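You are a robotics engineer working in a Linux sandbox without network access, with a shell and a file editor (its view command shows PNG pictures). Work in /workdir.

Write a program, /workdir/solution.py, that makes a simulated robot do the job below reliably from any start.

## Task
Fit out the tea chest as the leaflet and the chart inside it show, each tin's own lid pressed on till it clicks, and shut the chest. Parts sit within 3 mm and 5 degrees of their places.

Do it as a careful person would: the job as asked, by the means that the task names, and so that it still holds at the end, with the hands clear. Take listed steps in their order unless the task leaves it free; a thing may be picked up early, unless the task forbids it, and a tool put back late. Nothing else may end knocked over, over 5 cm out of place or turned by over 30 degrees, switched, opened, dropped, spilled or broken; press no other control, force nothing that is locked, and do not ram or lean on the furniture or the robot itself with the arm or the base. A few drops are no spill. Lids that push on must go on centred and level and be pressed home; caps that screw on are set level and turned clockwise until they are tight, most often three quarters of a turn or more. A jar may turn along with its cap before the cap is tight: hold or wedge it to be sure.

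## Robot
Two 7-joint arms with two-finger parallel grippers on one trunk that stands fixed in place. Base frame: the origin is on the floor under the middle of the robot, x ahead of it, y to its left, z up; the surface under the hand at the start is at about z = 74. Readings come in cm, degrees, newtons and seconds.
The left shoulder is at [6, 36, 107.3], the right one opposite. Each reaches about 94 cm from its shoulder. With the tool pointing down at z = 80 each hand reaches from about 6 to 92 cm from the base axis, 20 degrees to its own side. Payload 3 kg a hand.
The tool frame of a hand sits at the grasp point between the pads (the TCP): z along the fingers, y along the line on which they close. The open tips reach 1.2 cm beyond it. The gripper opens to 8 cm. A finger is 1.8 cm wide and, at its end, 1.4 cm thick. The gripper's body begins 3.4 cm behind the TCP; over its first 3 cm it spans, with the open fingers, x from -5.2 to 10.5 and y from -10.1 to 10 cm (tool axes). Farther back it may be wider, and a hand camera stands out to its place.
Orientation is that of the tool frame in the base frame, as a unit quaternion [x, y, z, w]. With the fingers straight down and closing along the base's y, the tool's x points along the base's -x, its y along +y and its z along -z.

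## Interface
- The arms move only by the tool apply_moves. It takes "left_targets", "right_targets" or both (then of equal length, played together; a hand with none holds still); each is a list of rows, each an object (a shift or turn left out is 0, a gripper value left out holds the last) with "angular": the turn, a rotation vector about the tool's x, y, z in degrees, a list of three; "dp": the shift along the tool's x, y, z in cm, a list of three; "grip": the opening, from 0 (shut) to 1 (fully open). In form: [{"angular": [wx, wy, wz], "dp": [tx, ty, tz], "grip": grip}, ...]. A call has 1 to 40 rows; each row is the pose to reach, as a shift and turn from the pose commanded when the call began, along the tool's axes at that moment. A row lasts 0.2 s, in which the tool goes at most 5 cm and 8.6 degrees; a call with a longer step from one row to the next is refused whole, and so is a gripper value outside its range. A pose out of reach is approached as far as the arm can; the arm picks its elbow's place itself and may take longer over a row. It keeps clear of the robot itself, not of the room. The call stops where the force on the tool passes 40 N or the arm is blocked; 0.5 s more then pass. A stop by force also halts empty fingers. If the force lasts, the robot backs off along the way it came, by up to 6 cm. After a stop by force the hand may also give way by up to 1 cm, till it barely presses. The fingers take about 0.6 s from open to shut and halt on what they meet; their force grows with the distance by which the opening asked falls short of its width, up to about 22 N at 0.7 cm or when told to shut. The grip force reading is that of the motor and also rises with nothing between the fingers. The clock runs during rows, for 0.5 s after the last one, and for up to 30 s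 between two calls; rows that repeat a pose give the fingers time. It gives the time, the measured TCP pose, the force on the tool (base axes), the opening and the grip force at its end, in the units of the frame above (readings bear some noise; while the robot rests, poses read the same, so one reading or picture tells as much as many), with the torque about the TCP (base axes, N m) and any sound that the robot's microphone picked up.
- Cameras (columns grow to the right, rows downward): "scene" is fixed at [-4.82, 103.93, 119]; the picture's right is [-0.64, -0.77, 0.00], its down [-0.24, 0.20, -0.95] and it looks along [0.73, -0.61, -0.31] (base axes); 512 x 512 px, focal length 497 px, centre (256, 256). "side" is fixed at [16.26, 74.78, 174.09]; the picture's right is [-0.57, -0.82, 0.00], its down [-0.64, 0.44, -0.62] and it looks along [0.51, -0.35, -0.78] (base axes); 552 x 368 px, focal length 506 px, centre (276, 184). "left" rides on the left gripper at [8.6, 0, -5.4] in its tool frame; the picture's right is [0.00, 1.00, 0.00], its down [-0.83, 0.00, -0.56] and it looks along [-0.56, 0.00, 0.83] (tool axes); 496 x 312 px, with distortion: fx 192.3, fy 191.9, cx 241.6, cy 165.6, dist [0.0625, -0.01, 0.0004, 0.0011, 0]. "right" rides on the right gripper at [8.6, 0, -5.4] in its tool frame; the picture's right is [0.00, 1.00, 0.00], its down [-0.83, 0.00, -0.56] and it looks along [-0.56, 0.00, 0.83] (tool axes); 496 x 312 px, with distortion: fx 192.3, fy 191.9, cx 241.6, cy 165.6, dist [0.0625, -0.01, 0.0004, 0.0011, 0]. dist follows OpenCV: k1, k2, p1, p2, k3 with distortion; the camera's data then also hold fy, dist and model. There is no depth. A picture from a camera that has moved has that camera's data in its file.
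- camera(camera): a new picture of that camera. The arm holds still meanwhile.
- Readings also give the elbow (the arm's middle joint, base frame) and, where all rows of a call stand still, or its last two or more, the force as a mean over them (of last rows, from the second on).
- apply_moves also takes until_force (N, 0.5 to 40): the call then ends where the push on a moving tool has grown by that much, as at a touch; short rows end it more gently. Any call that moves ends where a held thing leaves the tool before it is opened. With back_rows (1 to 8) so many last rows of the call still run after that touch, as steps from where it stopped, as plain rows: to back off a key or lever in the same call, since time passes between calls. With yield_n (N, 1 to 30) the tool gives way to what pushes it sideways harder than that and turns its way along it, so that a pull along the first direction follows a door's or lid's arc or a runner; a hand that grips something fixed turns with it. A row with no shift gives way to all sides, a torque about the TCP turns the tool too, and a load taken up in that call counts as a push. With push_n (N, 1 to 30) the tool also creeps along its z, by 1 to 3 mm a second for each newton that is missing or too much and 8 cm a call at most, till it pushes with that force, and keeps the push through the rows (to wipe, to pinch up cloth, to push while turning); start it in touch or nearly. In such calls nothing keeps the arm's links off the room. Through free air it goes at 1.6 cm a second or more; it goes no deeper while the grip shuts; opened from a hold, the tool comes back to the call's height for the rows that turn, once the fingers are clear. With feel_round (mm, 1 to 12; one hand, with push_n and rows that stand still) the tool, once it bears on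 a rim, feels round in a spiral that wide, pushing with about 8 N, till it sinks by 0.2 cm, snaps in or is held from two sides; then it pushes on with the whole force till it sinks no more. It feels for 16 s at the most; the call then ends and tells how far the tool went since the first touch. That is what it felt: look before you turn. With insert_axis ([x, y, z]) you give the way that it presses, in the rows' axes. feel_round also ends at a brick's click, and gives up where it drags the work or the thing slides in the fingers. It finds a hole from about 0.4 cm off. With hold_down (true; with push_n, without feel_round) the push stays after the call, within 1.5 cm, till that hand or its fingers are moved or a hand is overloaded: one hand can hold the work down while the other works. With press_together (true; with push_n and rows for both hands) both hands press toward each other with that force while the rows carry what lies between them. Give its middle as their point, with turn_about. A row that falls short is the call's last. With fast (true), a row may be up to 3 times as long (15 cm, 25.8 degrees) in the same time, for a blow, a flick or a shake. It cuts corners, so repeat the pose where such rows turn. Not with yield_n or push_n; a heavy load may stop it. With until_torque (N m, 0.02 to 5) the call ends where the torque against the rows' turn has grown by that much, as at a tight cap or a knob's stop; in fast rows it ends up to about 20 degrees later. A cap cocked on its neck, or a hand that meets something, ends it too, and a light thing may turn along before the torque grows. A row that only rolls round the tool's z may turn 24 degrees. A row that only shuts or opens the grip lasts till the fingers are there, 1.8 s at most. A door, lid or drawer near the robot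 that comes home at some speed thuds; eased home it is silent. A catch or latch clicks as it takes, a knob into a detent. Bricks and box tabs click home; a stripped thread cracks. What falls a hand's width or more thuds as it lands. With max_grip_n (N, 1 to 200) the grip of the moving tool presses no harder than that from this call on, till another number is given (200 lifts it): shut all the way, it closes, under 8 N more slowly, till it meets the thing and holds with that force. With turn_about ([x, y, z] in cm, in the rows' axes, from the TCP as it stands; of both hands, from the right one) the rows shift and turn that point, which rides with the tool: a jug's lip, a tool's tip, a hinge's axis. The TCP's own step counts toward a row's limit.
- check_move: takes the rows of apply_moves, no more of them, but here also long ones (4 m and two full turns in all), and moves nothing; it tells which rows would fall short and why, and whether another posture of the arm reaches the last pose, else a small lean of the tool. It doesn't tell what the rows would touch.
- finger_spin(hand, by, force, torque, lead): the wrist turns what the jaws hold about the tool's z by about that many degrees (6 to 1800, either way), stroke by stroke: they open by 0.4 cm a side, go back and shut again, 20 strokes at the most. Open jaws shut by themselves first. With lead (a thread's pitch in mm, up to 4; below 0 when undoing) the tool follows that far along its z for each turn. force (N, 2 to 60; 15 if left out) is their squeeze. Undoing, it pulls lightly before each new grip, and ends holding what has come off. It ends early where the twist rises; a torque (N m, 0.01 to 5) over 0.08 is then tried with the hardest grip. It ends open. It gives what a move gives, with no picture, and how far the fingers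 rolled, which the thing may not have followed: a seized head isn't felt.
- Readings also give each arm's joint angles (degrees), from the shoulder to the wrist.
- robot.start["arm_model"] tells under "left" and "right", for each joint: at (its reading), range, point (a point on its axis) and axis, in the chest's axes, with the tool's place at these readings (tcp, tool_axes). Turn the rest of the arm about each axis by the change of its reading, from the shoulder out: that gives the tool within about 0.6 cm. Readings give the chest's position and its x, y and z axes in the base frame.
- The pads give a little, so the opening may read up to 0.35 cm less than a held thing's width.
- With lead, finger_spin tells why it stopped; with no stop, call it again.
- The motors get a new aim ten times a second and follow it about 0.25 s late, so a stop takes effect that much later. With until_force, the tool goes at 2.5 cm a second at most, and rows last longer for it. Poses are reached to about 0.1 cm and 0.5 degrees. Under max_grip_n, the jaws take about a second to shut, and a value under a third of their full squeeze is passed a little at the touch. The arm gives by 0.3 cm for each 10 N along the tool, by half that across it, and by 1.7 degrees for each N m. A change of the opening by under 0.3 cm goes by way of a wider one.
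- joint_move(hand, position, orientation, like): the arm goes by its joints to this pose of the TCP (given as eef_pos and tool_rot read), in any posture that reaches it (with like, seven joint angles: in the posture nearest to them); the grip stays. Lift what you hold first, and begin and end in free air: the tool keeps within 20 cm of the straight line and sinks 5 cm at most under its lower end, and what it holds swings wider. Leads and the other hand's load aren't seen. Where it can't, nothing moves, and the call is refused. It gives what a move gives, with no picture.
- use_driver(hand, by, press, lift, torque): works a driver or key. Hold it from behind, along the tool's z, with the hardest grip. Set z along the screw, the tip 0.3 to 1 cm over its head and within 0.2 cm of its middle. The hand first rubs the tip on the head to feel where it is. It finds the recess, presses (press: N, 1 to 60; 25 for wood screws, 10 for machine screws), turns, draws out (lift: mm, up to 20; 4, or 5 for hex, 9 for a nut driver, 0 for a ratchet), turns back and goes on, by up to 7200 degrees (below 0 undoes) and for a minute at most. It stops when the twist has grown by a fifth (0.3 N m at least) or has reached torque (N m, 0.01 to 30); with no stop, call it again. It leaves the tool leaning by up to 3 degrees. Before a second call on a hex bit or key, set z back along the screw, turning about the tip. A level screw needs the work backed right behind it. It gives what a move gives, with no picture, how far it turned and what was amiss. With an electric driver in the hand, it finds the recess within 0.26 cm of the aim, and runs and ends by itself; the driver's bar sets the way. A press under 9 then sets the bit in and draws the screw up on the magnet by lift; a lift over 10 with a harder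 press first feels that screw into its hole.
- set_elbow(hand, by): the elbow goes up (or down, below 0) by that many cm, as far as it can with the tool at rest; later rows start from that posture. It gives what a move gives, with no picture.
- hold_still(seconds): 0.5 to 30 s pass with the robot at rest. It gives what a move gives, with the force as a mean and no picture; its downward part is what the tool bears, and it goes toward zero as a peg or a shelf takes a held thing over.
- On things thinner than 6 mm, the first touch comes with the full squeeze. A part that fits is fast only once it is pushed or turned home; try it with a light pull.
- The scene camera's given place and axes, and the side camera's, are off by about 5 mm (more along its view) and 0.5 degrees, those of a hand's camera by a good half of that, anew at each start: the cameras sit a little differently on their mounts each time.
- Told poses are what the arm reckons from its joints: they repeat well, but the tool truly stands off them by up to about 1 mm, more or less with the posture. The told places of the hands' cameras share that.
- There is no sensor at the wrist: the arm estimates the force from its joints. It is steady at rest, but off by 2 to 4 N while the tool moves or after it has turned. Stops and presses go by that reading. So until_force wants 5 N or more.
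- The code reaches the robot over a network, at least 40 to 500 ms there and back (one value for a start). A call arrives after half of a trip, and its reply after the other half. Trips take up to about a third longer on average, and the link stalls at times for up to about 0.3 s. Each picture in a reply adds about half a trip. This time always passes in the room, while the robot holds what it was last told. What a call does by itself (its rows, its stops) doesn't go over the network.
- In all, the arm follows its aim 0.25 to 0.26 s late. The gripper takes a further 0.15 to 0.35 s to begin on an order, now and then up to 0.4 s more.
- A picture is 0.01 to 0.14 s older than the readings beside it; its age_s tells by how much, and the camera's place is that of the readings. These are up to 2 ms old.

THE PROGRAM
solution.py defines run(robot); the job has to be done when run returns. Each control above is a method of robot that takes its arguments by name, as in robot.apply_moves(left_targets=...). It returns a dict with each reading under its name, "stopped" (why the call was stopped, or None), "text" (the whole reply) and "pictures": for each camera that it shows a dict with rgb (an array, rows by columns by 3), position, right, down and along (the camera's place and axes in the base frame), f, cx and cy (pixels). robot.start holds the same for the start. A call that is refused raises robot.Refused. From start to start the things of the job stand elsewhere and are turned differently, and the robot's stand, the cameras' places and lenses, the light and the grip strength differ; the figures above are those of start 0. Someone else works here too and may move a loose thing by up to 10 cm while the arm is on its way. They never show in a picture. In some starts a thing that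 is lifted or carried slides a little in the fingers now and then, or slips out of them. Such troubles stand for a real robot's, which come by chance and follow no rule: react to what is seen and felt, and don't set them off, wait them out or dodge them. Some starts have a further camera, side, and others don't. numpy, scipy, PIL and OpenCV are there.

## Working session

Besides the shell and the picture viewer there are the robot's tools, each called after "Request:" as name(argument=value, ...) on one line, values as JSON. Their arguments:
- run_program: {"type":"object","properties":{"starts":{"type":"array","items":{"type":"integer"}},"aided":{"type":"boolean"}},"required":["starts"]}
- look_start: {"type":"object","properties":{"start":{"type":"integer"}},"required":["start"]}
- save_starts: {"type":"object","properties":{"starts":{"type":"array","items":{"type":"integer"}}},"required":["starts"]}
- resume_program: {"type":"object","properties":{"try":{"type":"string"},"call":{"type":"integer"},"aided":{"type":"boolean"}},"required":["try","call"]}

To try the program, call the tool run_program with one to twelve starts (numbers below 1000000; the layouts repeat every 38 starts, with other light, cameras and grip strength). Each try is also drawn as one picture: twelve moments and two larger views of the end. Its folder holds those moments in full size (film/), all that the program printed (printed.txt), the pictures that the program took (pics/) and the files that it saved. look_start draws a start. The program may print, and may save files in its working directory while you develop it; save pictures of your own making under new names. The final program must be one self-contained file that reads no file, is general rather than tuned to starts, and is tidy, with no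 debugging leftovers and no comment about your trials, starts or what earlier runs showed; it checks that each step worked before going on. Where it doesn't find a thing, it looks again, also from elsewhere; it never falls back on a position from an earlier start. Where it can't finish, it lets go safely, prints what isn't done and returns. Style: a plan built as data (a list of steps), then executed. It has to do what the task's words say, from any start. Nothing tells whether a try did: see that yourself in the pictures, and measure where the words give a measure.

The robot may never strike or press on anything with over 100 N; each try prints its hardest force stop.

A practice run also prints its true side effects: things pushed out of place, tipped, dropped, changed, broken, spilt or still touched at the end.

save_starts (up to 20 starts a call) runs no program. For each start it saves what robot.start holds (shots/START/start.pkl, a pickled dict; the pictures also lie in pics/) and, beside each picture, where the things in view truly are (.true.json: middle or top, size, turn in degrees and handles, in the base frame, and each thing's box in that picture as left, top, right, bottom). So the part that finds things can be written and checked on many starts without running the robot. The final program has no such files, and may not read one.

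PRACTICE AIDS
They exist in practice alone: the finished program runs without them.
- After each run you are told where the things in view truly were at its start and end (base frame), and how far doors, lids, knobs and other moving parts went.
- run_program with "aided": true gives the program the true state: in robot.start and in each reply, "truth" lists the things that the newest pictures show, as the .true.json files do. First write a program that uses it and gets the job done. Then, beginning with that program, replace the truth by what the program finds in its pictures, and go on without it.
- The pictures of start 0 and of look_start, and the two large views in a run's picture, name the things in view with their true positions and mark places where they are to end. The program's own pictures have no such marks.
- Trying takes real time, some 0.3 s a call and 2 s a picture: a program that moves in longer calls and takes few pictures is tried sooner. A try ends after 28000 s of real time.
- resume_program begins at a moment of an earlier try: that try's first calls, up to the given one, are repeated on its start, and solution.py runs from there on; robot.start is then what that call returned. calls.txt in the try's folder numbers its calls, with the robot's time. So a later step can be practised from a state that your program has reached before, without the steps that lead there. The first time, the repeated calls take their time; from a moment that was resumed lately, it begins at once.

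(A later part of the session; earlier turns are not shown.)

```bash
cd /workdir && cat src/p5_cell.py
```

```text
# ------------------------------------------------- the table and what is on it

class Setback(Exception):
    """A step went wrong."""


TABLE_GUESS = 74.0
SURVEY = [tool((62, y, 103), 0, -8) for y in (58, 40, 22, 4)]
LOW_SURVEY = [tool((56, y, 94), 0, 8) for y in (-2, 26, 50, 64)]
CHEST_LOOKS = [tool((-6, -4, 20), 45, 0), tool((-8, 0, 19), 0, -10), tool((-8, 0, 11), 0, 25),
               tool((-5, 5, 16), -45, 5), tool((-5, 3, 14), -90, 0)]
PARKED = tool((35, -19, 105))
CARRY = 8.6     # height over the table of the lowest point of a travelling hand and its load
GUARD = 7       # the push (N) at which a careful move ends


class Bench:
    """What is known of the table, and how the left hand gets about on it."""

    def __init__(self, robot):
        self.left, self.right = Hand(robot, "left"), Hand(robot, "right")
        self.things = parts_list()
        self.chest = self.tray = self.tray_home = None
        self.angle, self.chart = COVER_OPEN, {}
        self.load = self.in_hand = self.taken_from = self.sighting = None

    @property
    def table(self):
        return TABLE_GUESS if self.chest is None else self.chest.p[2]

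    @property
    def cover(self):
        return self.chest * cover_frame(self.angle)

    def held(self):
        return self.left.pose * self.in_hand

    def holding(self):
        return abs(self.left.opening - 2 * self.load.shape.radius) < min(0.6, self.load.shape.radius)

    def room(self, poses, opening, but=()):
        """The least gap between the left hand at these poses, with its load, and anything known."""
        points = hand_points(opening)
        if self.load:
            points = np.vstack([points, self.in_hand(self.load.shape.points())])
        points = np.vstack([pose(points) for pose in poses])
        solids = [(self.cover, box) for box in COVER_BOXES]
        solids += [] if CHEST_BOX in but else [(self.chest, CHEST_BOX)]
        solids += [(thing.pose, thing.shape) for thing in self.things.values()
                   if thing.pose is not None and thing is not self.load and thing not in but]
        return min(shape.gap(frame.inverse()(points)).min() for frame, shape in solids)

    def travel(self, goal, opening=None):
        """Up, across by the lowest way that is clear of the cover, and down to the goal."""
        hand = self.left
        lowest = self.held()(self.load.shape.points())[:, 2].min() if self.load else hand.pose.p[2] - 1.5
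        level = self.table + CARRY + hand.pose.p[2] - lowest

        def raised(pose, z):
            return pose.moved(Z * max(z - pose.p[2], 0))

        def in_front(pose, x, y):
            return Pose(self.chest(np.clip(self.chest.inverse()(pose.p), (-99, -y, 0), (x, y, 99))), pose.R)

        def room(poses):
            return self.room(poses, max(hand.opening, opening or 0))

        start, end = raised(hand.pose, level), raised(goal, level)
        routes = [[start, end],
                  *([start, in_front(start, x, y), in_front(end, x, y), end] for y in (22, 28) for x in (-4, -9)),
                  [start, raised(start, level + 14), raised(end, level + 14), end]]
        need, rooms = min(1.5, room([start, end]) - 0.1), []
        for route in routes:
            rooms.append(room([pose for a, b in zip(route, route[1:]) for pose in between(a, b, 2.5)]))
            if rooms[-1] >= need:
                break
        if min(max(rooms), room([goal])) < 0.5: _say("   note tight", _r(rooms), _r(room([goal])))
        if min(max(rooms), room([goal])) < -0.1:
            raise Setback("something is in the left hand's way")
        route = [hand.pose, *routes[int(np.argmax(rooms))], goal]
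        route = [b for a, b in zip(route, route[1:]) if len(between(a, b, 0.05)) > 1]
        self.go(*route, opening=opening)

    def go(self, *goals, **options):
        """A move of the left hand that has to get through, load and all."""
        through = self.left.move(*goals, **options)
        if self.load and not self.holding():
            raise Setback(f"the {self.load.name} has left the hand")
        if not through:
            raise Setback(f"the left hand was {self.left.stopped}")

    def get_clear(self):
        """Lifts the left hand and takes it away from whatever it is near."""
        hand = self.left
        hand.move(hand.pose.moved(Z * 4), step=1)
        pose, route = hand.pose, []
        while len(route) < 8 and self.room([pose], hand.opening) < 1.5:
            ways = [Z, *(turn(Z, yaw) @ X for yaw in range(0, 360, 45))]
            pose = max((pose.moved(way) for way in ways), key=lambda pose: self.room([pose], hand.opening))
            route.append(pose)
        hand.move(*route)

    def park_right(self):
        """The right hand goes aside, from under the left arm, and then up."""
        aside = self.right.pose.moved((-4, min(2 - self.right.pose.p[1], 0), 0))
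        if np.linalg.norm(self.right.pose.p - PARKED.p) > 2 and not self.right.move(aside.moved(Z * 3), PARKED):
            raise Setback(f"the right hand was {self.right.stopped}")

    def fitness(self, pose):
        """From 1.5 for a pose of the left hand that is well clear and in reach, down to 0 for one that barely is."""
        return min(self.room([pose, pose.moved(Z * 4)], 8), self.left.spare_reach(pose) + 1.5, 1.5)

    def look_from(self, poses, opening=8):
        """A picture from the first of the poses that is clear and in reach."""
        self.travel(max(poses, key=self.fitness), None if self.load else opening)
        return self.left.look()

    def sweep(self, poses):
        return [self.look_from([pose]) for pose in poses if self.fitness(pose) > 0.5]

    # ---- the chest

    def search_chest(self, views):
        template = np.vstack([rectangle(*CHEST_HALF, RIM), rectangle(*LINER_HALF, LINER)])
        guesses = search(views, lambda eye: template, upright(self.table, range(-90, 90, 3)))
        loose = 0.5 if self.chest is None else 0
        return max((fit(views, self.outline, pose, (1, 1, loose, 0, 0, 3), (7, 5, 3, 2))
                    for pose in guesses), key=lambda found: found.support)

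    def find_chest(self):
        self.right.move(PARKED, opening=8)
        views = []
        for poses in (SURVEY, [pose.moved((-8, -9, 5)) for pose in SURVEY]):
            for pose in poses:
                self.left.move(pose, opening=8)
                views.append(self.left.look())
            best = self.search_chest(views)
            if best.support > 0.5:
                self.chest = fit(views, self.outline, best.pose, (1, 1, 0.3, 0, 0, 3), (4, 3), calibrate=True).pose
                return views
        raise Setback("the chest is not to be seen")

    def calibrate(self, views):
        """Fits the chest and the left camera's mount to views from all round and to a touch on the chest's floor."""
        hand, views = self.left, list(views)
        for pose in CHEST_LOOKS:
            views.append(self.look_from([self.chest * pose]))
            self.chest = fit(views, self.outline, self.chest, (1, 1, 0.3, 0, 0, 3), (8, 6, 4, 3), calibrate=True).pose
            self.check_chest(views[-1])
        self.travel(self.chest * tool((-1, 0, RIM + 3)), opening=0.5)
        self.go(self.chest * tool((-1, 0, FLOOR + 2.2)), step=0.5, until_force=GUARD)
        if hand.move(hand.pose.moved(Z * -2), step=0.15, until_force=5):
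            raise Setback("the chest's floor is not to be felt")
        self.chest = self.chest.moved(Z * (hand.pose.p[2] - 1.2 - FLOOR - self.table))
        found = fit(views, self.outline, self.chest, (1, 1, 0, 0, 0, 3), (3, 2, 1.5), calibrate=True)
        self.chest = found.pose
        if found.support < 0.65:
            raise Setback("the views of the chest don't agree")
        return views

    def read_chart(self, views):
        items = [thing for thing in self.things.values() if thing.shape in (TIN, JAR, INFUSER)]
        views = [view for view in views if abs(self.chest.inverse()(view.camera.p)[1]) < 16]
        costs = [[unlike(np.vstack([view.colours(self.cover(ring(centre, 0.7, 1, n=12)[:, :3])) for view in views]),
                         thing.side) for thing in items] for centre in CHART_DISCS.values()]
        cells, chosen = linear_sum_assignment(np.square(costs))
        return {cell: items[k] for cell, k in zip(CHART_DISCS, chosen)}

    def outline(self, eye):
        """The edges of the chest as it is now."""
        edges = [open_chest_outline(self.angle, eye)]
        for name, place in GROOVES.items():
            divider = self.things[name]
            if divider.fitted or eye[0] > OVERHEAD:
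                edges.append(placed(divider.shape.top_edges() if divider.fitted else divider.shape.groove_edges(), place))
        return np.vstack(edges)

    def check_chest(self, view):
        """Follows the chest by one picture of the left hand."""
        found = fit([self.unobscured(view)], self.outline, self.chest, (0.5, 0.5, 0.05, 0, 0, 1.5), (5, 3, 2, 1.5))
        if found.support < 0.35:
            raise Setback("the chest is not where it was")
        self.follow_chest(Pose((*found.pose.p[:2], self.table), found.pose.R))

    def follow_chest(self, pose):
        for thing in self.things.values():
            if thing.fitted:
                thing.pose = pose * self.chest.inverse() * thing.pose
        self.chest = pose

    def unobscured(self, view, but=None):
        """The view without the load and what stands out of the chest."""
        if self.load and self.load is not but:
            view = view.without(self.held()(self.load.shape.points()))
        for thing in self.chart.values():
            if thing.fitted and thing is not but:
                view = view.without(thing.pose(thing.shape.points(RIM - FLOOR + 0.3)))
        return view

    # ---- the loose things

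    def stand(self, views, thing, guess):
        """Fits a turned thing upright on the table or on a tray."""
        loose = fit(views, thing.shape.outline, guess, (0.6, 0.6, 0.4, 0, 0, 0), (5, 3, 2))
        z = self.table + (TRAY_TOP if loose.pose.p[2] > self.table + TRAY_TOP / 2 else 0)
        return fit(views, thing.shape.outline, Pose((*loose.pose.p[:2], z), guess.R), (0.4, 0.4, 0, 0, 0, 0), (3, 2, 1.5))

    def recognise(self, views, things):
        """Shares out what the views show among these turned things. Gives the pose of each that is found."""
        model = LID if things[0].shape is LID else TIN
        guesses = search(views, lambda eye: model.template(), upright(self.table + TRAY_TOP), count=20)
        options = []
        for guess in guesses:
            near = sorted(views, key=lambda view: np.linalg.norm(view.camera.p - guess.p))[:3]
            if CHEST_BOX.gap(self.chest.inverse()(guess.p + Z)) < 0 or not any(v.sees(guess.p + Z) for v in near):
                continue
            fits = {thing.shape: thing for thing in things}
            fits = {shape: self.stand(near, thing, guess) for shape, thing in fits.items()}
            best = max(fits.values(), key=lambda found: found.support)
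            if best.support > 0.42 and best.count > 25:
                costs = [mismatch(near, fits[thing.shape].pose, thing) + 0.3 * (1 - fits[thing.shape].support)
                         for thing in things]
                options.append((best.support, best.pose.p, [fits[thing.shape].pose for thing in things], costs))
        options.sort(key=lambda option: -option[0])
        options = [option for i, option in enumerate(options)
                   if all(np.linalg.norm(option[1] - other[1]) > 4 for other in options[:i])]
        costs = np.array([option[3] for option in options]).reshape(-1, len(things))
        return {things[k]: options[i][2][k] for i, k in zip(*linear_sum_assignment(np.minimum(costs, 0.45)))
                if costs[i, k] < 0.45}

    def peers(self, thing):
        """The loose turned things that could be taken for this one, itself included."""
        return [other for other in self.things.values() if isinstance(other.shape, Round) and not other.fitted
                and (other.shape is LID) == (thing.shape is LID)]

    def take_stock(self, views):
        for lids in (False, True):
            things = [thing for thing in self.things.values() if isinstance(thing.shape, Round)
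                      and not thing.fitted and (thing.shape is LID) == lids]
            found = self.recognise(views, things) if things else {}
            for thing in things:
                thing.pose = found.get(thing)

    def find_tray(self, views):
        """Finds the tray, near its last place if it has one, and takes the dividers to be in their holders."""
        area = AREA if self.tray is None else self.tray.p[:2] + np.array([[-14], [14]])
        names = [name for name in HOLDERS if not self.things[name].fitted and self.things[name] is not self.load]
        guesses = search(views, lambda eye: tray_outline(()), upright(self.table, range(-45, 45, 3)), area)
        best = max((fit(views, lambda eye: tray_outline(names, eye), pose, (1, 1, 0, 0, 0, 3), (6, 4, 3, 2))
                    for pose in guesses), key=lambda found: found.support)
        if best.support < 0.4:
            raise Setback("the tray of the dividers is not to be seen")
        self.tray, self.tray_home = best.pose, self.tray_home or best.pose
        for name in names:
            self.things[name].pose = self.tray * Pose((*HOLDERS[name], TRAY_TOP))

    def survey(self):
        """Looks over the whole table again and finds what has moved."""
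        views = [self.unobscured(view) for view in self.sweep(SURVEY)]
        found = fit(views, self.outline, self.chest, (1, 1, 0, 0, 0, 3), (6, 4, 3, 2))
        if found.support < 0.55:
            found = max(found, self.search_chest(views), key=lambda found: found.support)
        if found.support < 0.4:
            raise Setback("the chest is not to be seen")
        self.follow_chest(found.pose)
        if not self.load:
            views += self.sweep(LOW_SURVEY)
            self.find_tray(views)
            self.take_stock(views)

    def follow_tray(self, pose):
        """Takes the tray, and all that stands on it, to be at this pose now."""
        for thing in self.things.values():
            if thing.pose is not None and np.all(np.abs(self.tray.inverse()(thing.pose.p)[:2]) < TRAY_HALF):
                thing.pose = pose * self.tray.inverse() * thing.pose
        self.tray = pose
```

```bash
cd /workdir && cat src/p6_job.py src/p9_plan.py
```

```text
# ------------------------------------------------------------------ the steps

ENTRY = RIM - FLOOR
LID_SEAT = 5.2      # height of a lid's lower edge on its tin
HOVER = 3.5
CENTRED = 0.17
REACH_KEPT = 2.0


def cell_place(row, column):
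    return Pose(((0.5 - row) * CELL, (1.5 - column) * CELL, FLOOR))


def plate_grip(plate):
    return tool((0, plate.offset, plate.height - 0.5), -90, 15)


class Job(Bench):

    def look_round(self):
        self.left.mount = Pose()
        views = self.find_chest()
        chart = self.read_chart(self.calibrate(views))
        views += self.sweep(LOW_SURVEY)
        self.find_tray(views)
        self.take_stock(views)
        self.chart = chart

    def stand_back(self, empty_handed):
        """Gets both hands clear. With empty_handed, what is held is put back where it was taken."""
        if self.load and not self.holding():
            self.load.pose, self.load = self.load.pose if self.load.fitted else None, None
        if self.load and self.load.fitted:
            self.let_go(self.left.opening + 0.8)
        if self.chest:
            self.get_clear()
        self.park_right()
        if self.load and empty_handed:
            self.put_back()

    def recover(self, afresh):
        self.stand_back(afresh)
        if self.chart:
            self.survey()

    def wind_up(self):
        """Leaves unfinished work with empty hands, and the tray where it was."""
        self.stand_back(True)
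        if self.tray and np.linalg.norm(self.tray.p - self.tray_home.p) > 3:
            self.return_tray()

    def draw_chest(self):
        """Where the chest stands at the end of the arm's reach, draws it a little nearer by its front wall."""
        hand, grip = self.left, tool((-(CHEST_HALF[0] + LINER_HALF[0]) / 2, 0, RIM - 0.4), -90, 15)
        if hand.spare_reach(self.chest * Pose(Z * FLOOR) * plate_grip(LONG)) > 4:
            return
        self.check_chest(self.look_from([(self.chest * grip).moved(Z * HOVER)], 3.5))
        self.go(self.chest * grip, step=0.5, until_force=GUARD)
        hand.grip(0)
        drawn = self.chest * Pose(X * -4.5)
        hand.move(drawn * grip, step=0.5)
        hand.grip(3.5)
        self.follow_chest(drawn)
        self.check_chest(self.look_from([self.chest * CHEST_LOOKS[1]]))

    # ---- the tray

    def slide_tray(self, goal):
        """The right hand takes the tray by the rails of its nearest holder."""
        grip = Pose((*HOLDERS["first short divider"], 0)) * tool((0, -2.6, TRAY_TOP + 1.6), 90, 8)
        hand, start = self.right, self.tray * grip
        self.travel(self.chest * tool((-10, 4, 18), -40, 10), opening=8)
        if hand.move(start.moved(Z * 16), start.moved(Z * 3.6), opening=3.3):
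            hand.settle(start.moved(Z * 3.2))
            if hand.move(start, step=0.5, until_force=GUARD):
                hand.grip(0)
                if abs(hand.opening - RAILS_WIDTH) < 0.4:
                    hand.move(hand.pose.moved(Z * 0.03), goal * grip, step=0.8)
                    self.follow_tray(Pose.flat(*(hand.pose * grip.inverse()).p[:2], self.table, goal.yaw))
                hand.grip(3.3)
        hand.move(hand.pose.moved(Z * 4), hand.pose.moved(Z * 16), PARKED)
        view = self.look_from([self.tray * tool((-5, y, z), -25, 0) for y, z in ((6, 20), (2, 20), (6, 26))])
        found = fit([view], lambda eye: tray_outline(()), self.tray, (1, 1, 0, 0, 0, 3), (10, 6, 3, 2))
        self.follow_tray(found.pose)
        if found.support < 0.5 or np.linalg.norm(self.tray.p - goal.p) > 1.5:
            raise Setback("the tray is not where it should be")

    def draw_tray(self):
        """Draws it just so far that the left hand reaches each divider and keeps clear of the chest."""
        plates = [thing for thing in self.things.values() if isinstance(thing.shape, Plate)]
        grips = [plate.pose * plate_grip(plate.shape) for plate in plates if not plate.fitted]
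        loose = [thing for thing in self.things.values() if not thing.fitted]

        def merit(place):
            poses = [grip.moved(place.p - self.tray.p + Z * z) for grip in grips for z in (0, 4, 8)]
            return (min(*map(self.left.spare_reach, poses[::3]), self.room(poses, 2.8, loose) - 0.5, 1.2)
                    - 0.01 * np.linalg.norm(place.p - self.tray_home.p))

        self.slide_tray(max((self.tray_home.moved((-x, -y, 0)) for x in range(6, 16) for y in range(8)), key=merit))

    def return_tray(self):
        self.slide_tray(self.tray_home)

    # ---- picking up and putting down

    def pick(self, thing, grip, lift=2.0):
        """Goes down from over the grip, shuts and lifts."""
        hand, opening = self.left, self.left.opening
        self.go(grip, step=0.5, until_force=GUARD)
        hand.grip(0)
        held = hand.pose.inverse() * thing.pose
        self.load, self.in_hand = thing, held.moved(-Y * held(Z * thing.shape.height)[1])
        self.taken_from = self.held()
        if not self.holding():
            self.let_go(opening)
            raise Setback(f"the fingers missed the {thing.name}")
        self.go(hand.pose.moved(Z * lift), step=0.7)

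    def put_back(self):
        """Sets the load down where it was taken, feeling from side to side for a holder."""
        hand, goal = self.left, self.taken_from * self.in_hand.inverse()
        self.travel(goal.moved(Z * 3))
        hand.settle(goal.moved(Z * 2))
        feeling = [goal.moved(Z * z + goal.R[:, 1] * 0.2 * (-1) ** k) for k, z in enumerate(np.arange(1.5, 0.6, -0.15))]
        hand.move(*feeling, goal.moved(Z * 0.5), goal.moved(Z * -0.3), step=0.15, until_force=GUARD + 3)
        self.let_go(hand.opening + 1.6)
        self.go(hand.pose.moved(Z * 3), step=1.2)

    def bring(self, place, shift=0):
        """The pose of the hand that holds its load at a place in the chest, or so far from it."""
        return self.chest * place.moved(shift) * self.in_hand.inverse()

    def height_over(self, place):
        return self.held().p[2] - self.table - place.p[2]

    def check_load(self, views):
        """Finds how the load sits in the fingers. Gives the angle by which it has swung between them."""
        held, shape, hand = self.in_hand, self.load.shape, self.left

        def outline(eye):
            return placed(shape.outline(held.inverse()(eye)), held)

        guesses = [hand.pose.nudged((0, 0, slid, 0, swung, 0)) for slid in (0, 0.5) for swung in (0, -4, 4, -9, 9)]
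        best = max((fit(views, outline, guess, (0.3, 0.05, 0.3, 0.7, 3, 0.7), (5, 3, 2)) for guess in guesses),
                   key=lambda found: found.count)
        found = fit(views, outline, best.pose, (0.3, 0.05, 0.3, 0.7, 3, 0.7), (2, 1.5))
        if found.support < 0.45:
            raise Setback(f"the {self.load.name} is not to be seen in the fingers")
        change = hand.pose.inverse() * found.pose
        _say("   in hand", _r(change.p), _r(change.spin(), 1), round(found.support, 2), found.count)
        trust = 1 if len(views) > 1 or np.linalg.norm(change.p) > 0.4 or np.linalg.norm(change.spin()) > 2.5 else 0.5
        self.in_hand = Pose().nudged(trust * np.r_[change.p, change.spin()]) * held
        return change.spin()[1]

    def let_go(self, opening):
        self.load.pose, self.load = self.held(), None
        self.left.grip(opening)

    # ---- the dividers

    def take_divider(self, thing):
        plate = thing.shape

        def outline(eye):
            return plate.outline(eye, RAIL_HEIGHT + 0.2)

        views = [self.look_from([thing.pose * tool((-4, y, z), -40, 10) for y, z in ((4, 12), (1, 12), (4, 18))])]
        thing.pose = fit(views, outline, thing.pose, (0.2, 0.6, 0, 0, 0, 1), (6, 4, 2, 1.5)).pose
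        views.append(self.look_from([(thing.pose * plate_grip(plate)).moved(Z * HOVER)], 2.8))
        found = fit(views, outline, thing.pose, (0.2, 0.3, 0, 0, 0, 1), (4, 2, 1.5))
        if found.support < 0.5:
            raise Setback(f"the {thing.name} is not where it was")
        thing.pose = found.pose
        self.go((thing.pose * plate_grip(plate)).moved(Z * 2.4), step=1.2)
        self.pick(thing, thing.pose * plate_grip(plate))

    def watch_divider(self):
        """Both cameras find the chest and the divider. Gives the angle by which that has swung."""
        views = [self.left.look(), self.right.look()]
        self.check_chest(views[0])
        fit([self.unobscured(views[1])], self.outline, self.chest, (0,) * 6, (10, 6, 4, 2, 1.5), calibrate=True)
        return self.check_load(views)

    def start_divider(self, place, feel):
        """The near corner goes into its groove and up to the groove's end; then the far one is lowered.
        Each feels so far to either side for its groove. Tells whether both are in."""
        hand, length = self.left, self.load.shape.length
        corner = Pose(Y * length / 2)

        def slanted(ahead, height, rise, near=0.0, far=0.0):
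            slant = turn(Z, np.degrees((far - near) / length)) @ turn(X, -np.degrees(rise / length))
            return self.bring(place * corner * Pose((near, ahead, ENTRY + height), slant) * corner.inverse())

        self.watch_divider()
        self.go(slanted(-0.15, 0.3, 1.1), step=0.7)
        hand.settle(slanted(-0.15, 0.3, 1.1))
        hand.move(slanted(-0.15, -0.2, 1.1), slanted(-0.15, -0.3, 1.1, near=feel), slanted(-0.15, -0.4, 1.1, near=-feel),
                  slanted(-0.15, -0.5, 1.1), slanted(0.2, -0.55, 1.1), slanted(0.2, -0.6, 1.1), slanted(0.2, -0.65, 0.45),
                  slanted(0.2, -0.65, 0.3, far=feel), slanted(0.2, -0.65, 0.15, far=-feel), slanted(0.2, -0.7, 0),
                  slanted(0.1, -1.1, 0), step=0.15, until_force=14)
        swung = self.watch_divider()
        return abs(np.radians(swung)) * length < 0.7 and self.height_over(place) < ENTRY - 0.6

    def fit_divider(self, name, watch):
        thing, place, hand = self.things[name], GROOVES[name], self.left
        if thing.fitted:
            return
        if not self.load:
            self.take_divider(thing)
        self.travel(self.bring(place.moved((-1, 0, ENTRY + 0.9))))
        self.right.move((self.chest * watch).moved((-4, -15, 3)), self.chest * watch,
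                        opening=0 if thing.shape is LONG else 8)
        for feel in (0, 0.2, 0.3):
            if self.start_divider(place, feel):
                break
            _say("   note missed")
            self.go(hand.pose.moved(Z * 2), step=0.7)
        else:
            raise Setback(f"the {name} missed its grooves")
        hand.move(hand.pose.moved(Z * -(self.height_over(place) + 0.8)), step=0.25, until_force=18)
        if self.height_over(place) > 0.25:
            raise Setback(f"the {name} stuck in its grooves")
        self.let_go(2.2)
        thing.pose, thing.fitted = self.chest * place, True
        self.go(hand.pose.moved(Z * 2.5), hand.pose.moved(Z * 5 - self.chest.R[:, 0] * 2), step=1.5)
        self.park_right()

    # ---- tins, jar, infuser and lids

    def spot(self, view, thing):
        """Follows a turned thing by a close view."""
        found = self.stand([view], thing, thing.pose)
        costs = {other: mismatch([view], found.pose, other) for other in self.peers(thing)}
        if found.support < 0.5 or costs[thing] > min(costs.values()) + 0.1:
            raise Setback(f"the {thing.name} is not where it was")
        thing.pose = found.pose

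    def find_label(self, thing):
        """Looks at a thing from several sides, till two views agree on how it is turned."""
        yaws, front = [], Pose.flat(*thing.pose.p)
        for side in (-40, 40, -70, 70, -15, 15, -100, 100):
            poses = [front * tool((0, 0, thing.shape.height + HOVER + up), side, 12) for up in (0, 3)]
            if max(map(self.fitness, poses)) < 0.7:
                continue
            view = self.look_from(poses)
            self.spot(view, thing)
            yaw = label_yaw(view, thing)
            _say("   label", yaw)
            if yaw is not None:
                agreeing = [other for other in yaws if abs(other - yaw) < 3.5]
                yaws.append(yaw)
                if agreeing:
                    yaws = [yaw, *agreeing]
                    break
        if not yaws:
            raise Setback(f"the label of the {thing.name} is not to be seen")
        thing.pose = Pose.flat(*thing.pose.p, np.median(yaws))

    def check_label(self, view):
        """Follows a load that has turned between the fingers."""
        turned, likeness = label_turn(self.load.shape, self.sighting, (view, self.held()))
        _say("   held label", turned, likeness)
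        if likeness < 0.5 or abs(turned) > 15:
            raise Setback(f"the {self.load.name} has turned in the fingers")
        if abs(turned) > 1:
            self.in_hand = self.in_hand * Pose.flat(0, 0, 0, turned)

    def choose_grip(self, thing, place, way):
        """The grip, in the thing's frame, that leaves the most room at both ends."""
        shape = thing.shape
        depth = -0.25 if shape is LID else min(shape.height + FLOOR - RIM - 1.55, 0.6)

        def room(poses, opening):
            return min(self.room(poses, 2 * shape.radius + opening, but=(thing, *([CHEST_BOX] if opening < 1 else []))),
                       *(self.left.spare_reach(pose) for pose in poses))

        def taking(grip):
            return room([thing.pose * grip], 1.6)

        def putting(grip):
            return room([self.chest * place.moved(shift) * grip for shift in way], 0.7)

        def merit(grip):
            rooms = [putting(grip), *([taking(grip)] if thing.label else [])]
            return min(*rooms, 0.8) + 0.02 * min(rooms) - 0.002 * abs(grip.tilt - 168)

        grip = max((tool(Z * (shape.height - depth), yaw, pitch) for yaw in range(-55, 56, 5) for pitch in (8, 12, 16)),
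                   key=merit)
        if not thing.label:
            headings = sorted(range(-90, 91, 10), key=lambda heading: abs(heading + 10))
            thing.pose = Pose.flat(*thing.pose.p, 0)
            yaw = max((heading - grip.heading for heading in headings),
                      key=lambda yaw: min(taking(Pose.flat(0, 0, 0, yaw) * grip), 0.8 if shape is not LID else 0.2))
            thing.pose = Pose.flat(*thing.pose.p, yaw)
        _say("   grip", grip.heading, 180 - grip.tilt, taking(grip), putting(grip))
        return grip

    def take_round(self, thing, place, way):
        if thing.pose is None:
            raise Setback(f"the {thing.name} is not to be seen")
        if thing.label:
            self.find_label(thing)
        grip = self.choose_grip(thing, place, way)
        view = self.look_from([(thing.pose * grip).moved(Z * HOVER)], 2 * thing.shape.radius + 1.6)
        self.spot(view, thing)
        self.sighting = view, thing.pose
        self.go((thing.pose * grip).moved(Z * 2.4), step=1.2)
        self.pick(thing, thing.pose * grip)

    def set_down(self, place):
        """Lowers the load, which is in its cell already, to the floor and lets go."""
        self.left.settle(self.bring(place, Z * 0.25))
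        self.left.move(self.bring(place, Z * -0.4), step=0.15, until_force=5)
        thing = self.load
        self.let_go(2 * thing.shape.radius + 0.7)
        thing.pose, thing.fitted = Pose.flat(*thing.pose.p, thing.pose.yaw), True
        _probe(self, thing)
        self.go(self.left.pose.moved(Z * 2.0), step=0.5)

    def centre(self, thing, place):
        """Looks where a thing stands in its cell, and shifts it till it is in the middle."""
        grip, hidden = self.in_hand.inverse(), 0 if thing.shape is LID else ENTRY
        for shifts_left in (2, 1, 0):
            view = self.look_from([self.bring(place, (-2, 0, 4.5))], 2 * thing.shape.radius + 0.7)
            self.check_chest(view)
            thing.pose.p[2] = self.table + place.p[2]
            guesses = [thing.pose, *(thing.pose.moved(turn(Z, yaw) @ X * 0.35) for yaw in range(0, 360, 60))]
            found = max((fit([view], lambda eye: thing.shape.outline(eye, hidden), guess, (0.3, 0.3, 0, 0, 0, 0),
                             (4, 3, 2, 1.5)) for guess in guesses), key=lambda found: found.count)
            if found.support < 0.4:
                raise Setback(f"the {thing.name} does not stand where it was put")
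            thing.pose = found.pose
            off = (self.chest * place).inverse()(thing.pose.p)[:2]
            _say("   off", thing.name, _r(off))
            if np.linalg.norm(off) < CENTRED or not shifts_left:
                break
            self.go((thing.pose * grip).moved(Z * 2.2), step=1.2)
            self.pick(thing, thing.pose * grip, 0.25)
            self.set_down(place)
            raise Setback(f"the {thing.name} is not in the middle of its cell")

    def insert(self, thing, place):
        way = [(-3, 0, CARRY - FLOOR), Z * (ENTRY + 0.6), Z * 2, Z * 0]
        if not self.load:
            self.take_round(thing, place, way)
        view = self.look_from([self.bring(place, way[0])])
        self.check_chest(view)
        self.check_load([view])
        if thing.label:
            self.check_label(view)
        self.go(self.bring(place, way[1]), step=1.2)
        self.left.move(self.bring(place, Z * 0.3), step=0.5, until_force=GUARD)
        if self.height_over(place) > 0.6:
            raise Setback(f"the {thing.name} missed its cell")
        self.set_down(place)

    def fit_item(self, cell):
        thing, place = self.chart[cell], cell_place(*cell)
        if not thing.fitted:
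            self.insert(thing, place)
        self.centre(thing, place)

    def press_on(self, lid, tin, home):
        hand, way = self.left, [(-2.5, 0, 6), Z * 1.6, Z * 0]
        if not self.load:
            self.take_round(lid, home, way)
        view = self.look_from([self.bring(home, way[0])])
        self.check_chest(view)
        self.check_load([view])
        tin.pose = fit([view.without(self.held()(LID.points()))], lambda eye: TIN.outline(eye, ENTRY), tin.pose,
                       (0.2, 0.2, 0, 0, 0, 0), (3, 2, 1.5)).pose
        off = self.chest.inverse()(tin.pose.p + Z * LID_SEAT) - home.p
        place = home.moved(off * (1 - 0.08 / max(np.linalg.norm(off), 0.08)))
        self.go(self.bring(place, way[1]), step=1.2)
        hand.settle(self.bring(place, way[1]))
        hand.move(self.bring(place, Z * -0.8), step=0.2, until_force=GUARD)
        if not hand.clicked():
            hand.play([{}], push_n=15, feel_round=4, insert_axis=(-Z @ hand.pose.R).tolist())
        if not hand.clicked():
            raise Setback(f"the {lid.name} did not click")
        seated = Pose((*self.held().p[:2], self.table + home.p[2]), self.chest.R)
        lid.fitted, self.in_hand = True, hand.pose.inverse() * seated
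        self.go(hand.pose.moved(Z * 0.3), step=0.3)
        self.set_down(home)

    def fit_lid(self, tea):
        tin, lid = self.things[f"{tea} tin"], self.things[f"{tea} lid"]
        home = cell_place(*next(cell for cell, thing in self.chart.items() if thing is tin)).moved(Z * LID_SEAT)
        if not lid.fitted:
            self.press_on(lid, tin, home)
        self.centre(lid, home)
        tin.pose = lid.pose.moved(Z * -LID_SEAT)

    # ---- the cover

    def find_cover(self):
        """Sees how far the cover stands open."""
        views = self.sweep([self.chest * tool((-12, y, 17), -3 * y, 22) for y in (8, -8)])
        fits = [fit(views, cover_outline, self.chest * cover_frame(angle), (0.2, 0.2, 0, 0, 2, 0))
                for angle in range(0, 110, 3)]
        best = max(fits, key=lambda found: found.support)
        self.angle = (self.chest.inverse() * best.pose).spin()[1]
        _say("   cover", self.angle, best.support)

    def shut_chest(self):
        """Takes the cover by its knob and eases it home. The knob creeps towards the fingertips on the way."""
        hand = self.left

        def grip(angle):
            knob = cover_frame(angle)(KNOB - (0.45, 0, 0.5))
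            poses = [self.chest * tool(knob, 0, pitch)
                     for pitch in np.linspace(np.interp(angle, (0, COVER_OPEN), (40, 20)), 40, 21)]
            return max(poses, key=lambda pose: min(hand.spare_reach(pose), REACH_KEPT))

        self.check_chest(self.look_from([self.chest * tool((-3, 0, 19), 0, 10)], 4))
        self.travel(grip(self.angle).moved(Z * 3))
        self.go(grip(self.angle), step=0.5, until_force=GUARD)
        hand.grip(0)
        if abs(hand.opening - KNOB_WIDTH) < 0.5 and hand.move(*map(grip, np.arange(self.angle, 8, -2.5))):
            for angles in np.arange(8, -2, -0.25).reshape(-1, 5):
                if hand.force[2] > GUARD or not hand.move(*map(grip, angles)):
                    break
        hand.grip(4)
        self.go(hand.pose.nudged((0, 0, -5, 0, 0, 0)), step=1.5)
        self.angle = 0
        self.find_cover()
        if self.angle > 1.5:
            raise Setback("the cover is not down")
TRIES = 4
PLAN = [
    ("find the chest and the parts, and read the chart", Job.look_round, ()),
    ("have the chest within reach", Job.draw_chest, ()),
    ("draw the tray of dividers within reach", Job.draw_tray, ()),
    ("fit the long divider", Job.fit_divider, ("long divider", tool((-15, -6, 11), 15, 28))),
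    *((f"fit the {name}", Job.fit_divider, (name, tool((-7, place.p[1] - 17, 11), 65, 28)))
      for name, place in GROOVES.items() if "short" in name),
    ("push the tray back", Job.return_tray, ()),
    *((f"fill cell {column + 1} of the {('back', 'front')[row]} row", Job.fit_item, ((row, column),))
      for row, column in CHART_DISCS),
    *((f"press the {tea} lid on", Job.fit_lid, (tea,)) for tea in TEAS),
    ("shut the chest", Job.shut_chest, ()),
]


def run(robot):
    job = Job(robot)
    for done, (task, step, arguments) in enumerate(PLAN):
        for attempt in range(TRIES):
            try:
                if attempt:
                    job.recover(afresh=attempt > 1)
                step(job, *arguments)
                break
            except Setback as trouble:
                print(f"Trying to {task}: {trouble}.")
        else:
            print("Not done:", "; ".join(task for task, _, _ in PLAN[done:]))
            try:
                job.wind_up()
            except Setback as trouble:
                print(f"Trying to wind up: {trouble}.")
            return
    print("The tea chest is fitted out and shut.")
```

```bash
cd /workdir && cat mk.py tracing.py tmp/tail_drop.py hunt.py dr.py ed.py rs.py sf.py; ls; ls runs | tail -20
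```

```text
# mk.py [final] [resume=TRY:STEP] [stop=STEP] [tail=FILE]
import glob,sys,pickle
o=dict(a.split('=') if '=' in a else (a,1) for a in sys.argv[1:])
s='\n\n'.join(open(f).read() for f in sorted(glob.glob('/workdir/src/p*.py')))
if 'final' not in o:
    r=None
    if 'resume' in o:
        t,i=o['resume'].split(':'); st=pickle.load(open(glob.glob(f'/workdir/runs/{t}/**/states.pkl',recursive=True)[0],'rb'))[int(i)]
        r=(int(i),pickle.dumps(st)); print('resume at call',st['call'])
    if 'tail' in o: s+='\n\n'+open(o['tail']).read()
    s+=f"\n\n_RESUME={r!r}\n_STOP={o.get('stop')}\n"+open('/workdir/tracing.py').read()
open('/workdir/solution.py','w').write(s); compile(s,'s','exec')
# ---- development tracing (not part of the final program)
import time as _time, traceback as _tb, pickle as _pickle, sys as _sys
_log = open("log.txt", "w"); _n = [0]; _job = []
def _say(*a): print(*a, file=_log, flush=True)
def _r(v, n=2): return np.round(np.asarray(v, float), n).tolist()
def _who(): return "<".join([f.name for f in _tb.extract_stack()[::-1][2:] if f.name not in ("play", "move", "run", "go") and f.name[0] not in "_<"][:3])
_play, _look, _fit, _init, _run0 = Hand.play, Hand.look, fit, Job.__init__, run
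_known = ("left_", "right_", "chest ", "time_s", "left joints", "right joints")
def _p(self, rows, **o):
    _n[0] += 1; ok = _play(self, rows, **o); j = _job[0]
    extra = [l for l in self.text.split("\n") if l and not l.startswith(_known) and not l.startswith("stopped in")]
    el = [l for l in self.text.split("\n") if l.startswith(self.side + "_elbow")]
    loc = _r(j.chest.inverse()(self.pose.p)) if j.chest is not None else ""
    _say(f"{_n[0]:3d} {self.side[0]} {_who()} n{len(rows)} {o or ''} p{_r(self.pose.p,1)} c{loc} h{self.pose.heading:.0f} F{_r(self.force,1)} w{self.opening}",
         el[0][11:] if self.side == "right" and el else "", (self.stopped or "").replace("the force on the tool changed by as much as was asked; the commanded pose now lies on the row's line, as far along as the tool got", "F"), extra or "")
    return ok
def _l(self):
    _n[0] += 1; v = _look(self); v.number = _n[0]; _say(f"{_n[0]:3d} {self.side[0]} look {_who()}"); return v
_fits = []
def fit(views, outline, pose, sigma, *a, **k):
    f = _fit(views, outline, pose, sigma, *a, **k); w = _who()
    if "recognise" not in w and "find_cover" not in w and not (w.startswith("centre") and f.support < 0.5) and not ("check_load" in w and len(a[0]) == 3):
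        d = pose.inverse() * f.pose
        _say(f"      fit#{len(_fits)} {w} {[v.number for v in views]} d{_r(d.p)} r{_r(d.spin(),1)} -> {_r(f.pose.p)} {f.pose.yaw:.1f} s{f.support:.2f} n{f.count}",
             f"mount {_r(views[0].hand.mount.p)} {_r(views[0].hand.mount.spin())}" if k.get("calibrate") else "")
        _fits.append([(v.number, v.hand.side, v.opening, _r([*v.hand.mount.p, *v.hand.mount.spin()], 4),
                       placed(outline(f.pose.inverse()(v.camera.p)), f.pose).astype("float32")) for v in views])
    return f
def _i(self, robot): _init(self, robot); _job.append(self)
Hand.play, Hand.look, Job.__init__ = _p, _l, _i
def _state(j):
    P = lambda p: None if p is None else (p.p, p.R)
    return dict(chest=P(j.chest), tray=P(j.tray), tray_home=P(j.tray_home), angle=j.angle, lm=P(j.left.mount), rm=P(j.right.mount),
                chart={k: v.name for k, v in j.chart.items()}, things={k: (P(t.pose), t.fitted) for k, t in j.things.items()}, call=_n[0])
def _restore(j, s):
    P = lambda p: None if p is None else Pose(p[0], np.array(p[1]))
    j.chest, j.tray, j.tray_home, j.angle, j.left.mount, j.right.mount = P(s["chest"]), P(s["tray"]), P(s["tray_home"]), s["angle"], P(s["lm"]), P(s["rm"])
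    j.chart = {k: j.things[v] for k, v in s["chart"].items()}; _n[0] = s["call"]
    for k, (p, f) in s["things"].items(): j.things[k].pose, j.things[k].fitted = P(p), f
_states = {}
def _wrap(i, task, step):
    def _w(job, *a):
        if _RESUME and i < _RESUME[0]: return
        if _RESUME and i == _RESUME[0] and not _states: _restore(job, _pickle.loads(_RESUME[1]))
        if _STOP is not None and i >= _STOP: return
        _states.setdefault(i, _state(job)); _pickle.dump(_states, open("states.pkl", "wb"))
        _say(f"=== step {i} after call {_n[0]}: {task}"); t = _time.process_time()
        try: return step(job, *a)
        except Setback as e: _say("!!! setback", e); raise
        finally:
            _say(f"    cpu {_time.process_time()-t:.1f}"); _pickle.dump(_fits, open("fits.pkl", "wb"))
            if i == 0: _say({k: v.name for k, v in job.chart.items()}); _say({k: None if t.pose is None else _r(t.pose.p, 1) for k, t in job.things.items()})
            if _sys.exc_info()[0] is None: _states[i + 1] = _state(job); _pickle.dump(_states, open("states.pkl", "wb"))
    return _w
PLAN = [(t, _wrap(i, t, s), a) for i, (t, s, a) in enumerate(PLAN)]

def _probe(j, thing):
    v = j.left.look(); hid = 0 if thing.shape is LID else ENTRY
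    f = _fit([v], lambda eye: thing.shape.outline(eye, hid), thing.pose, (0.3, 0.3, 0, 0, 0, 0), (7, 5, 3, 2, 1.5))
    _say("   probe", thing.name, _r(j.chest.inverse()(f.pose.p)), _r(j.left.pose.R.T @ (f.pose.p - thing.pose.p)), f.support)
def _hunt_views(self, spot):
    views = []
    for heading, back, up, pitch in ((-65, 0, 20, -8), (0, 0, 20, -8), (65, 0, 20, -8), (-20, 8, 14, 12)):
        near = unit((self.left.shoulder - spot) * (1, 1, 0))
        poses = [Pose.flat(*(spot[:2] + k * near[:2]), self.table, heading) * tool((-back, 0, up), 0, pitch + k) for k in range(0, 13, 3)]
        if max(map(self.fitness, poses)) > 0.5:
            views.append(self.look_from(poses))
    return views

_rng = np.random.default_rng(5)
_truths = []
def _stage(job, name):
    thing = job.things[name]
    try:
        if isinstance(thing.shape, Plate):
            job.take_divider(thing); goal = job.bring(GROOVES[name].moved((-1, 0, ENTRY + 0.9)))
        else:
            place = cell_place(1, int(_rng.integers(4))); thing.label = 0
            job.take_round(thing, place, [Z * 8]); goal = job.bring(place, (-3, 0, CARRY - FLOOR))
    except Setback as e:
        _say("!!! staged", e); job.load = None; job.get_clear(); return
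    old = Hand.play; hand = job.left
    def play(self, rows, **o):
        k = int(_rng.choice([1, 2, 3, 3, 4, 4, 5, 6, len(rows) - 1])); k = min(k, len(rows) - 1)
        rows = [dict(r, grip=min(1, (self.opening + 0.8) / 8)) if i >= k - 1 else r for i, r in enumerate(rows[:k + 3])]
        _say("   staged drop", name, k); return old(self, rows, **o)
    Hand.play = play
    try: job.travel(goal)
    except Setback: pass
    Hand.play = old
    spot = (job.held().p + job.taken_from.p) / 2
    job.load = None; thing.pose = None
    job.get_clear()
    views = _hunt_views(job, spot)
    tr = hand.robot.camera(camera="left").get("truth"); _n[0] += 1; _say(f"{_n[0]:3d} l look truth")
    _truths.append(dict(name=name, spot=spot, numbers=[v.number for v in views], truth=tr, state=_state(job), mount=_r([*hand.mount.p, *hand.mount.spin()], 4)))
    _pickle.dump(_truths, open("drops.pkl", "wb"))

def _seed(job):
    global _rng
    _rng = np.random.default_rng(int(job.chest.p[0] * 100))

PLAN = PLAN[:3] + [("seed", _seed, ())] + [(f"drop {n}", _stage, (n,)) for n in
    ["first short divider", "second short divider", "long divider", "green tin", "white tin", "honey jar", "infuser", "red tin", "blue lid", "white lid", "yellow lid"]]
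from dr import *
import time
from multiprocessing import Pool
SPOT={(9,5):(72,36),(9,9):(57,32),(6,0):(70,22),(6,3):(68,33),(13,5):(72,38)}
def one(a):
    s,i=a; D=drops(f'025_start{s}'); d=D[i]; T=parts_list(); th=T[d['name']]; V=d['views']
    for k,(p,f) in d['state']['things'].items():
        if p is not None: V=[v.without(Pose(p[0],np.array(p[1]))(T[k].shape.points())) for v in V]
    t=time.process_time()
    P,m=locate(V,th,np.array([*SPOT.get(a,d['spot'][:2]),d['state']['chest'][0][2]]))
    c=P(Z*th.shape.height/2)
    out=f"{s} {i} {d['name']} t{time.process_time()-t:.0f} m{m:.2f} c{mismatch(V,P,th):.2f} {c.round(1)} tilt {P.tilt:.0f}   true {[(t['centre'],t['tilt']) for t in truth(d) if t['tilt'] or len(truth(d))<2]}"
    v=d['views'][1]
    return out,crop(v,c,2,80,unsigned(placed(th.shape.outline(P.inverse()(v.camera.p)),P)))
cases=eval(sys.argv[1])
with Pool(2) as p: O=p.map(one,cases,1)
for o,_ in O: print(o)
sheet([o[1] for o in O],6)
from rl import *
def drops(name):
    r=Run(name); D=pickle.load(open(r.d+'/drops.pkl','rb'))
    for d in D:
        h=FakeHand(d['mount']); d['views']=[load(r.name[n],h,8.) for n in d['numbers']]
        for v,n in zip(d['views'],d['numbers']): v.name=f"{n} {d['name']}"
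    return D
TN={'green tin':'green tea tin','white tin':'white tea tin','red tin':'red tea tin','honey jar':'small honey jar','infuser':'tea infuser','blue lid':'blue tin lid','white lid':'white tin lid','yellow lid':'yellow tin lid','long divider':'long divider'}
def truth(d):
    n=TN.get(d['name'],'short divider'); c=[t for t in d['truth'] if t['name']==n]
    return c
def crop(v,p,s=4,w=45,edges=None):
    im=draw(v,edges,s,1.5 if edges is not None else None); q=(np.array([495,311])-v.project(np.array(p,float)))*s
    im=cv2.getRectSubPix(im,(2*w*s,2*w*s),tuple(map(float,q))); cv2.putText(im,v.name,(3,12),0,0.45,(0,255,255),1); return im
def sub(p,a,b,end=None):
    p=p if '/' in p or p.endswith('.py') else __import__('glob').glob(f'/workdir/src/{p}_*.py')[0]
    s=open(p).read()
    if end is None:
        assert s.count(a)==1,(p,a,s.count(a)); s=s.replace(a,b)
    else:
        i=s.index(a); j=s.index(end,i) if end else len(s); s=s[:i]+b+s[j:]
    open(p,'w').write(s)
# rs.py RUN... : digest of a traced run
import sys,re,glob
for pat in sys.argv[1:]:
  for d in sorted(glob.glob(f'runs/{pat}*')):
    L=open(d+'/log.txt').read().split('\n'); print('#####',d); step=''; offs=[]; sup={}
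    for l in L:
        if l.startswith('==='): step=l.split()[2]
        m=re.search(r' F\[([^\]]*)\]',l); F=max(abs(float(x)) for x in m.group(1).split(',')) if m else 0
        l2=re.sub(r"'stops so far[^']*'",'',l)
        if '!!!' in l or 'out of reach' in l or ('heard' in l and 'snap' not in l) or F>9 or 'left the tool' in l or 'passed its limit' in l or l.startswith('   cover') or l.startswith('   note'):
            print(' ',step,re.sub(r' +',' ',l2)[:230])
        if l.startswith('   off'): offs.append(l.split()[1][:3]+l.split()[2][0]+':'+''.join(l[l.index('['):].split()).replace('0.','.'))
        if l.startswith('   in hand'):
            v=[float(x) for x in re.findall(r'-?\d+\.?\d*',l)]
            if max(map(abs,v[:3]))>0.25 or max(map(abs,v[3:6]))>2 or v[6]<0.55: print(' ',step,l)
        m=re.search(r'fit#\d+ (\w+).* s(\d\.\d+) n',l)
        if m and m.group(1) not in('find_tray','find_chest'): sup[m.group(1)]=min(sup.get(m.group(1),(9,)),(float(m.group(2)),step))
    print('  off',' '.join(offs)); print('  least support',' '.join(f'{k}={v[0]}@{v[1]}' for k,v in sup.items()))
# sf.py run scale cols item... ; item = fN (a fit) or N (a picture)
from dev import *
import pickle
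run='runs/'+sys.argv[1]; s=float(sys.argv[2]); cols=int(sys.argv[3]); F=pickle.load(open(run+'/fits.pkl','rb')); ims=[]
fs=sorted(f for f in glob.glob(run+'/pics/*.png') if not os.path.basename(f).startswith('000'))
nums=[int(l.split()[0]) for l in open(run+'/log.txt') if l.split()[2:3]==['look']]
name=dict(zip(nums,fs[-len(nums):]))
for a in sys.argv[4:]:
    if a[0]=='f':
        k,*sel=a[1:].split(':')
        for i,(n,side,op,m,E) in enumerate(F[int(k)]):
            if sel and str(i) not in sel: continue
            v=load(name[n],FakeHand(m),op); v.name=f'{a} {n}'; ims.append(draw(v,E.astype(float),s,1.5))
    else:
        v=load(name[int(a)],FakeHand()); v.name=a; ims.append(draw(v,None,s))
sheet(ims,cols)
ba.py
ba_r.py
camlib.py
crop.py
dev.py
dr.py
ed.py
hunt.py
ik.py
lay.py
lib0.py
lib1.py
meas1.py
meas2.py
meas3.py
meas4.py
meas5.py
meas6.py
mk.py
mk.sh
mont.py
pics
reach.py
rl.py
rs.py
runs
sf.py
shots
solution.py
src
start0
summ.py
t1.py
t10.py
t11.py
t12.py
t13.py
t14.py
t15.py
t16.py
t17.py
t18.py
t19.py
t2.py
t20.py
t21.py
t22.py
t3.py
t4.py
t5.py
t6.py
t7.py
t8.py
t9.py
tmp
tracing.py
019_start32
019_start37
019_start4
019_start5
019_start7
020_start13
020_start23
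021_start13
021_start23
021_start37
022_start13
022_start37
023_start13
023_start37
023_start6
023_start9
024_start9
025_start13
025_start6
025_start9
```

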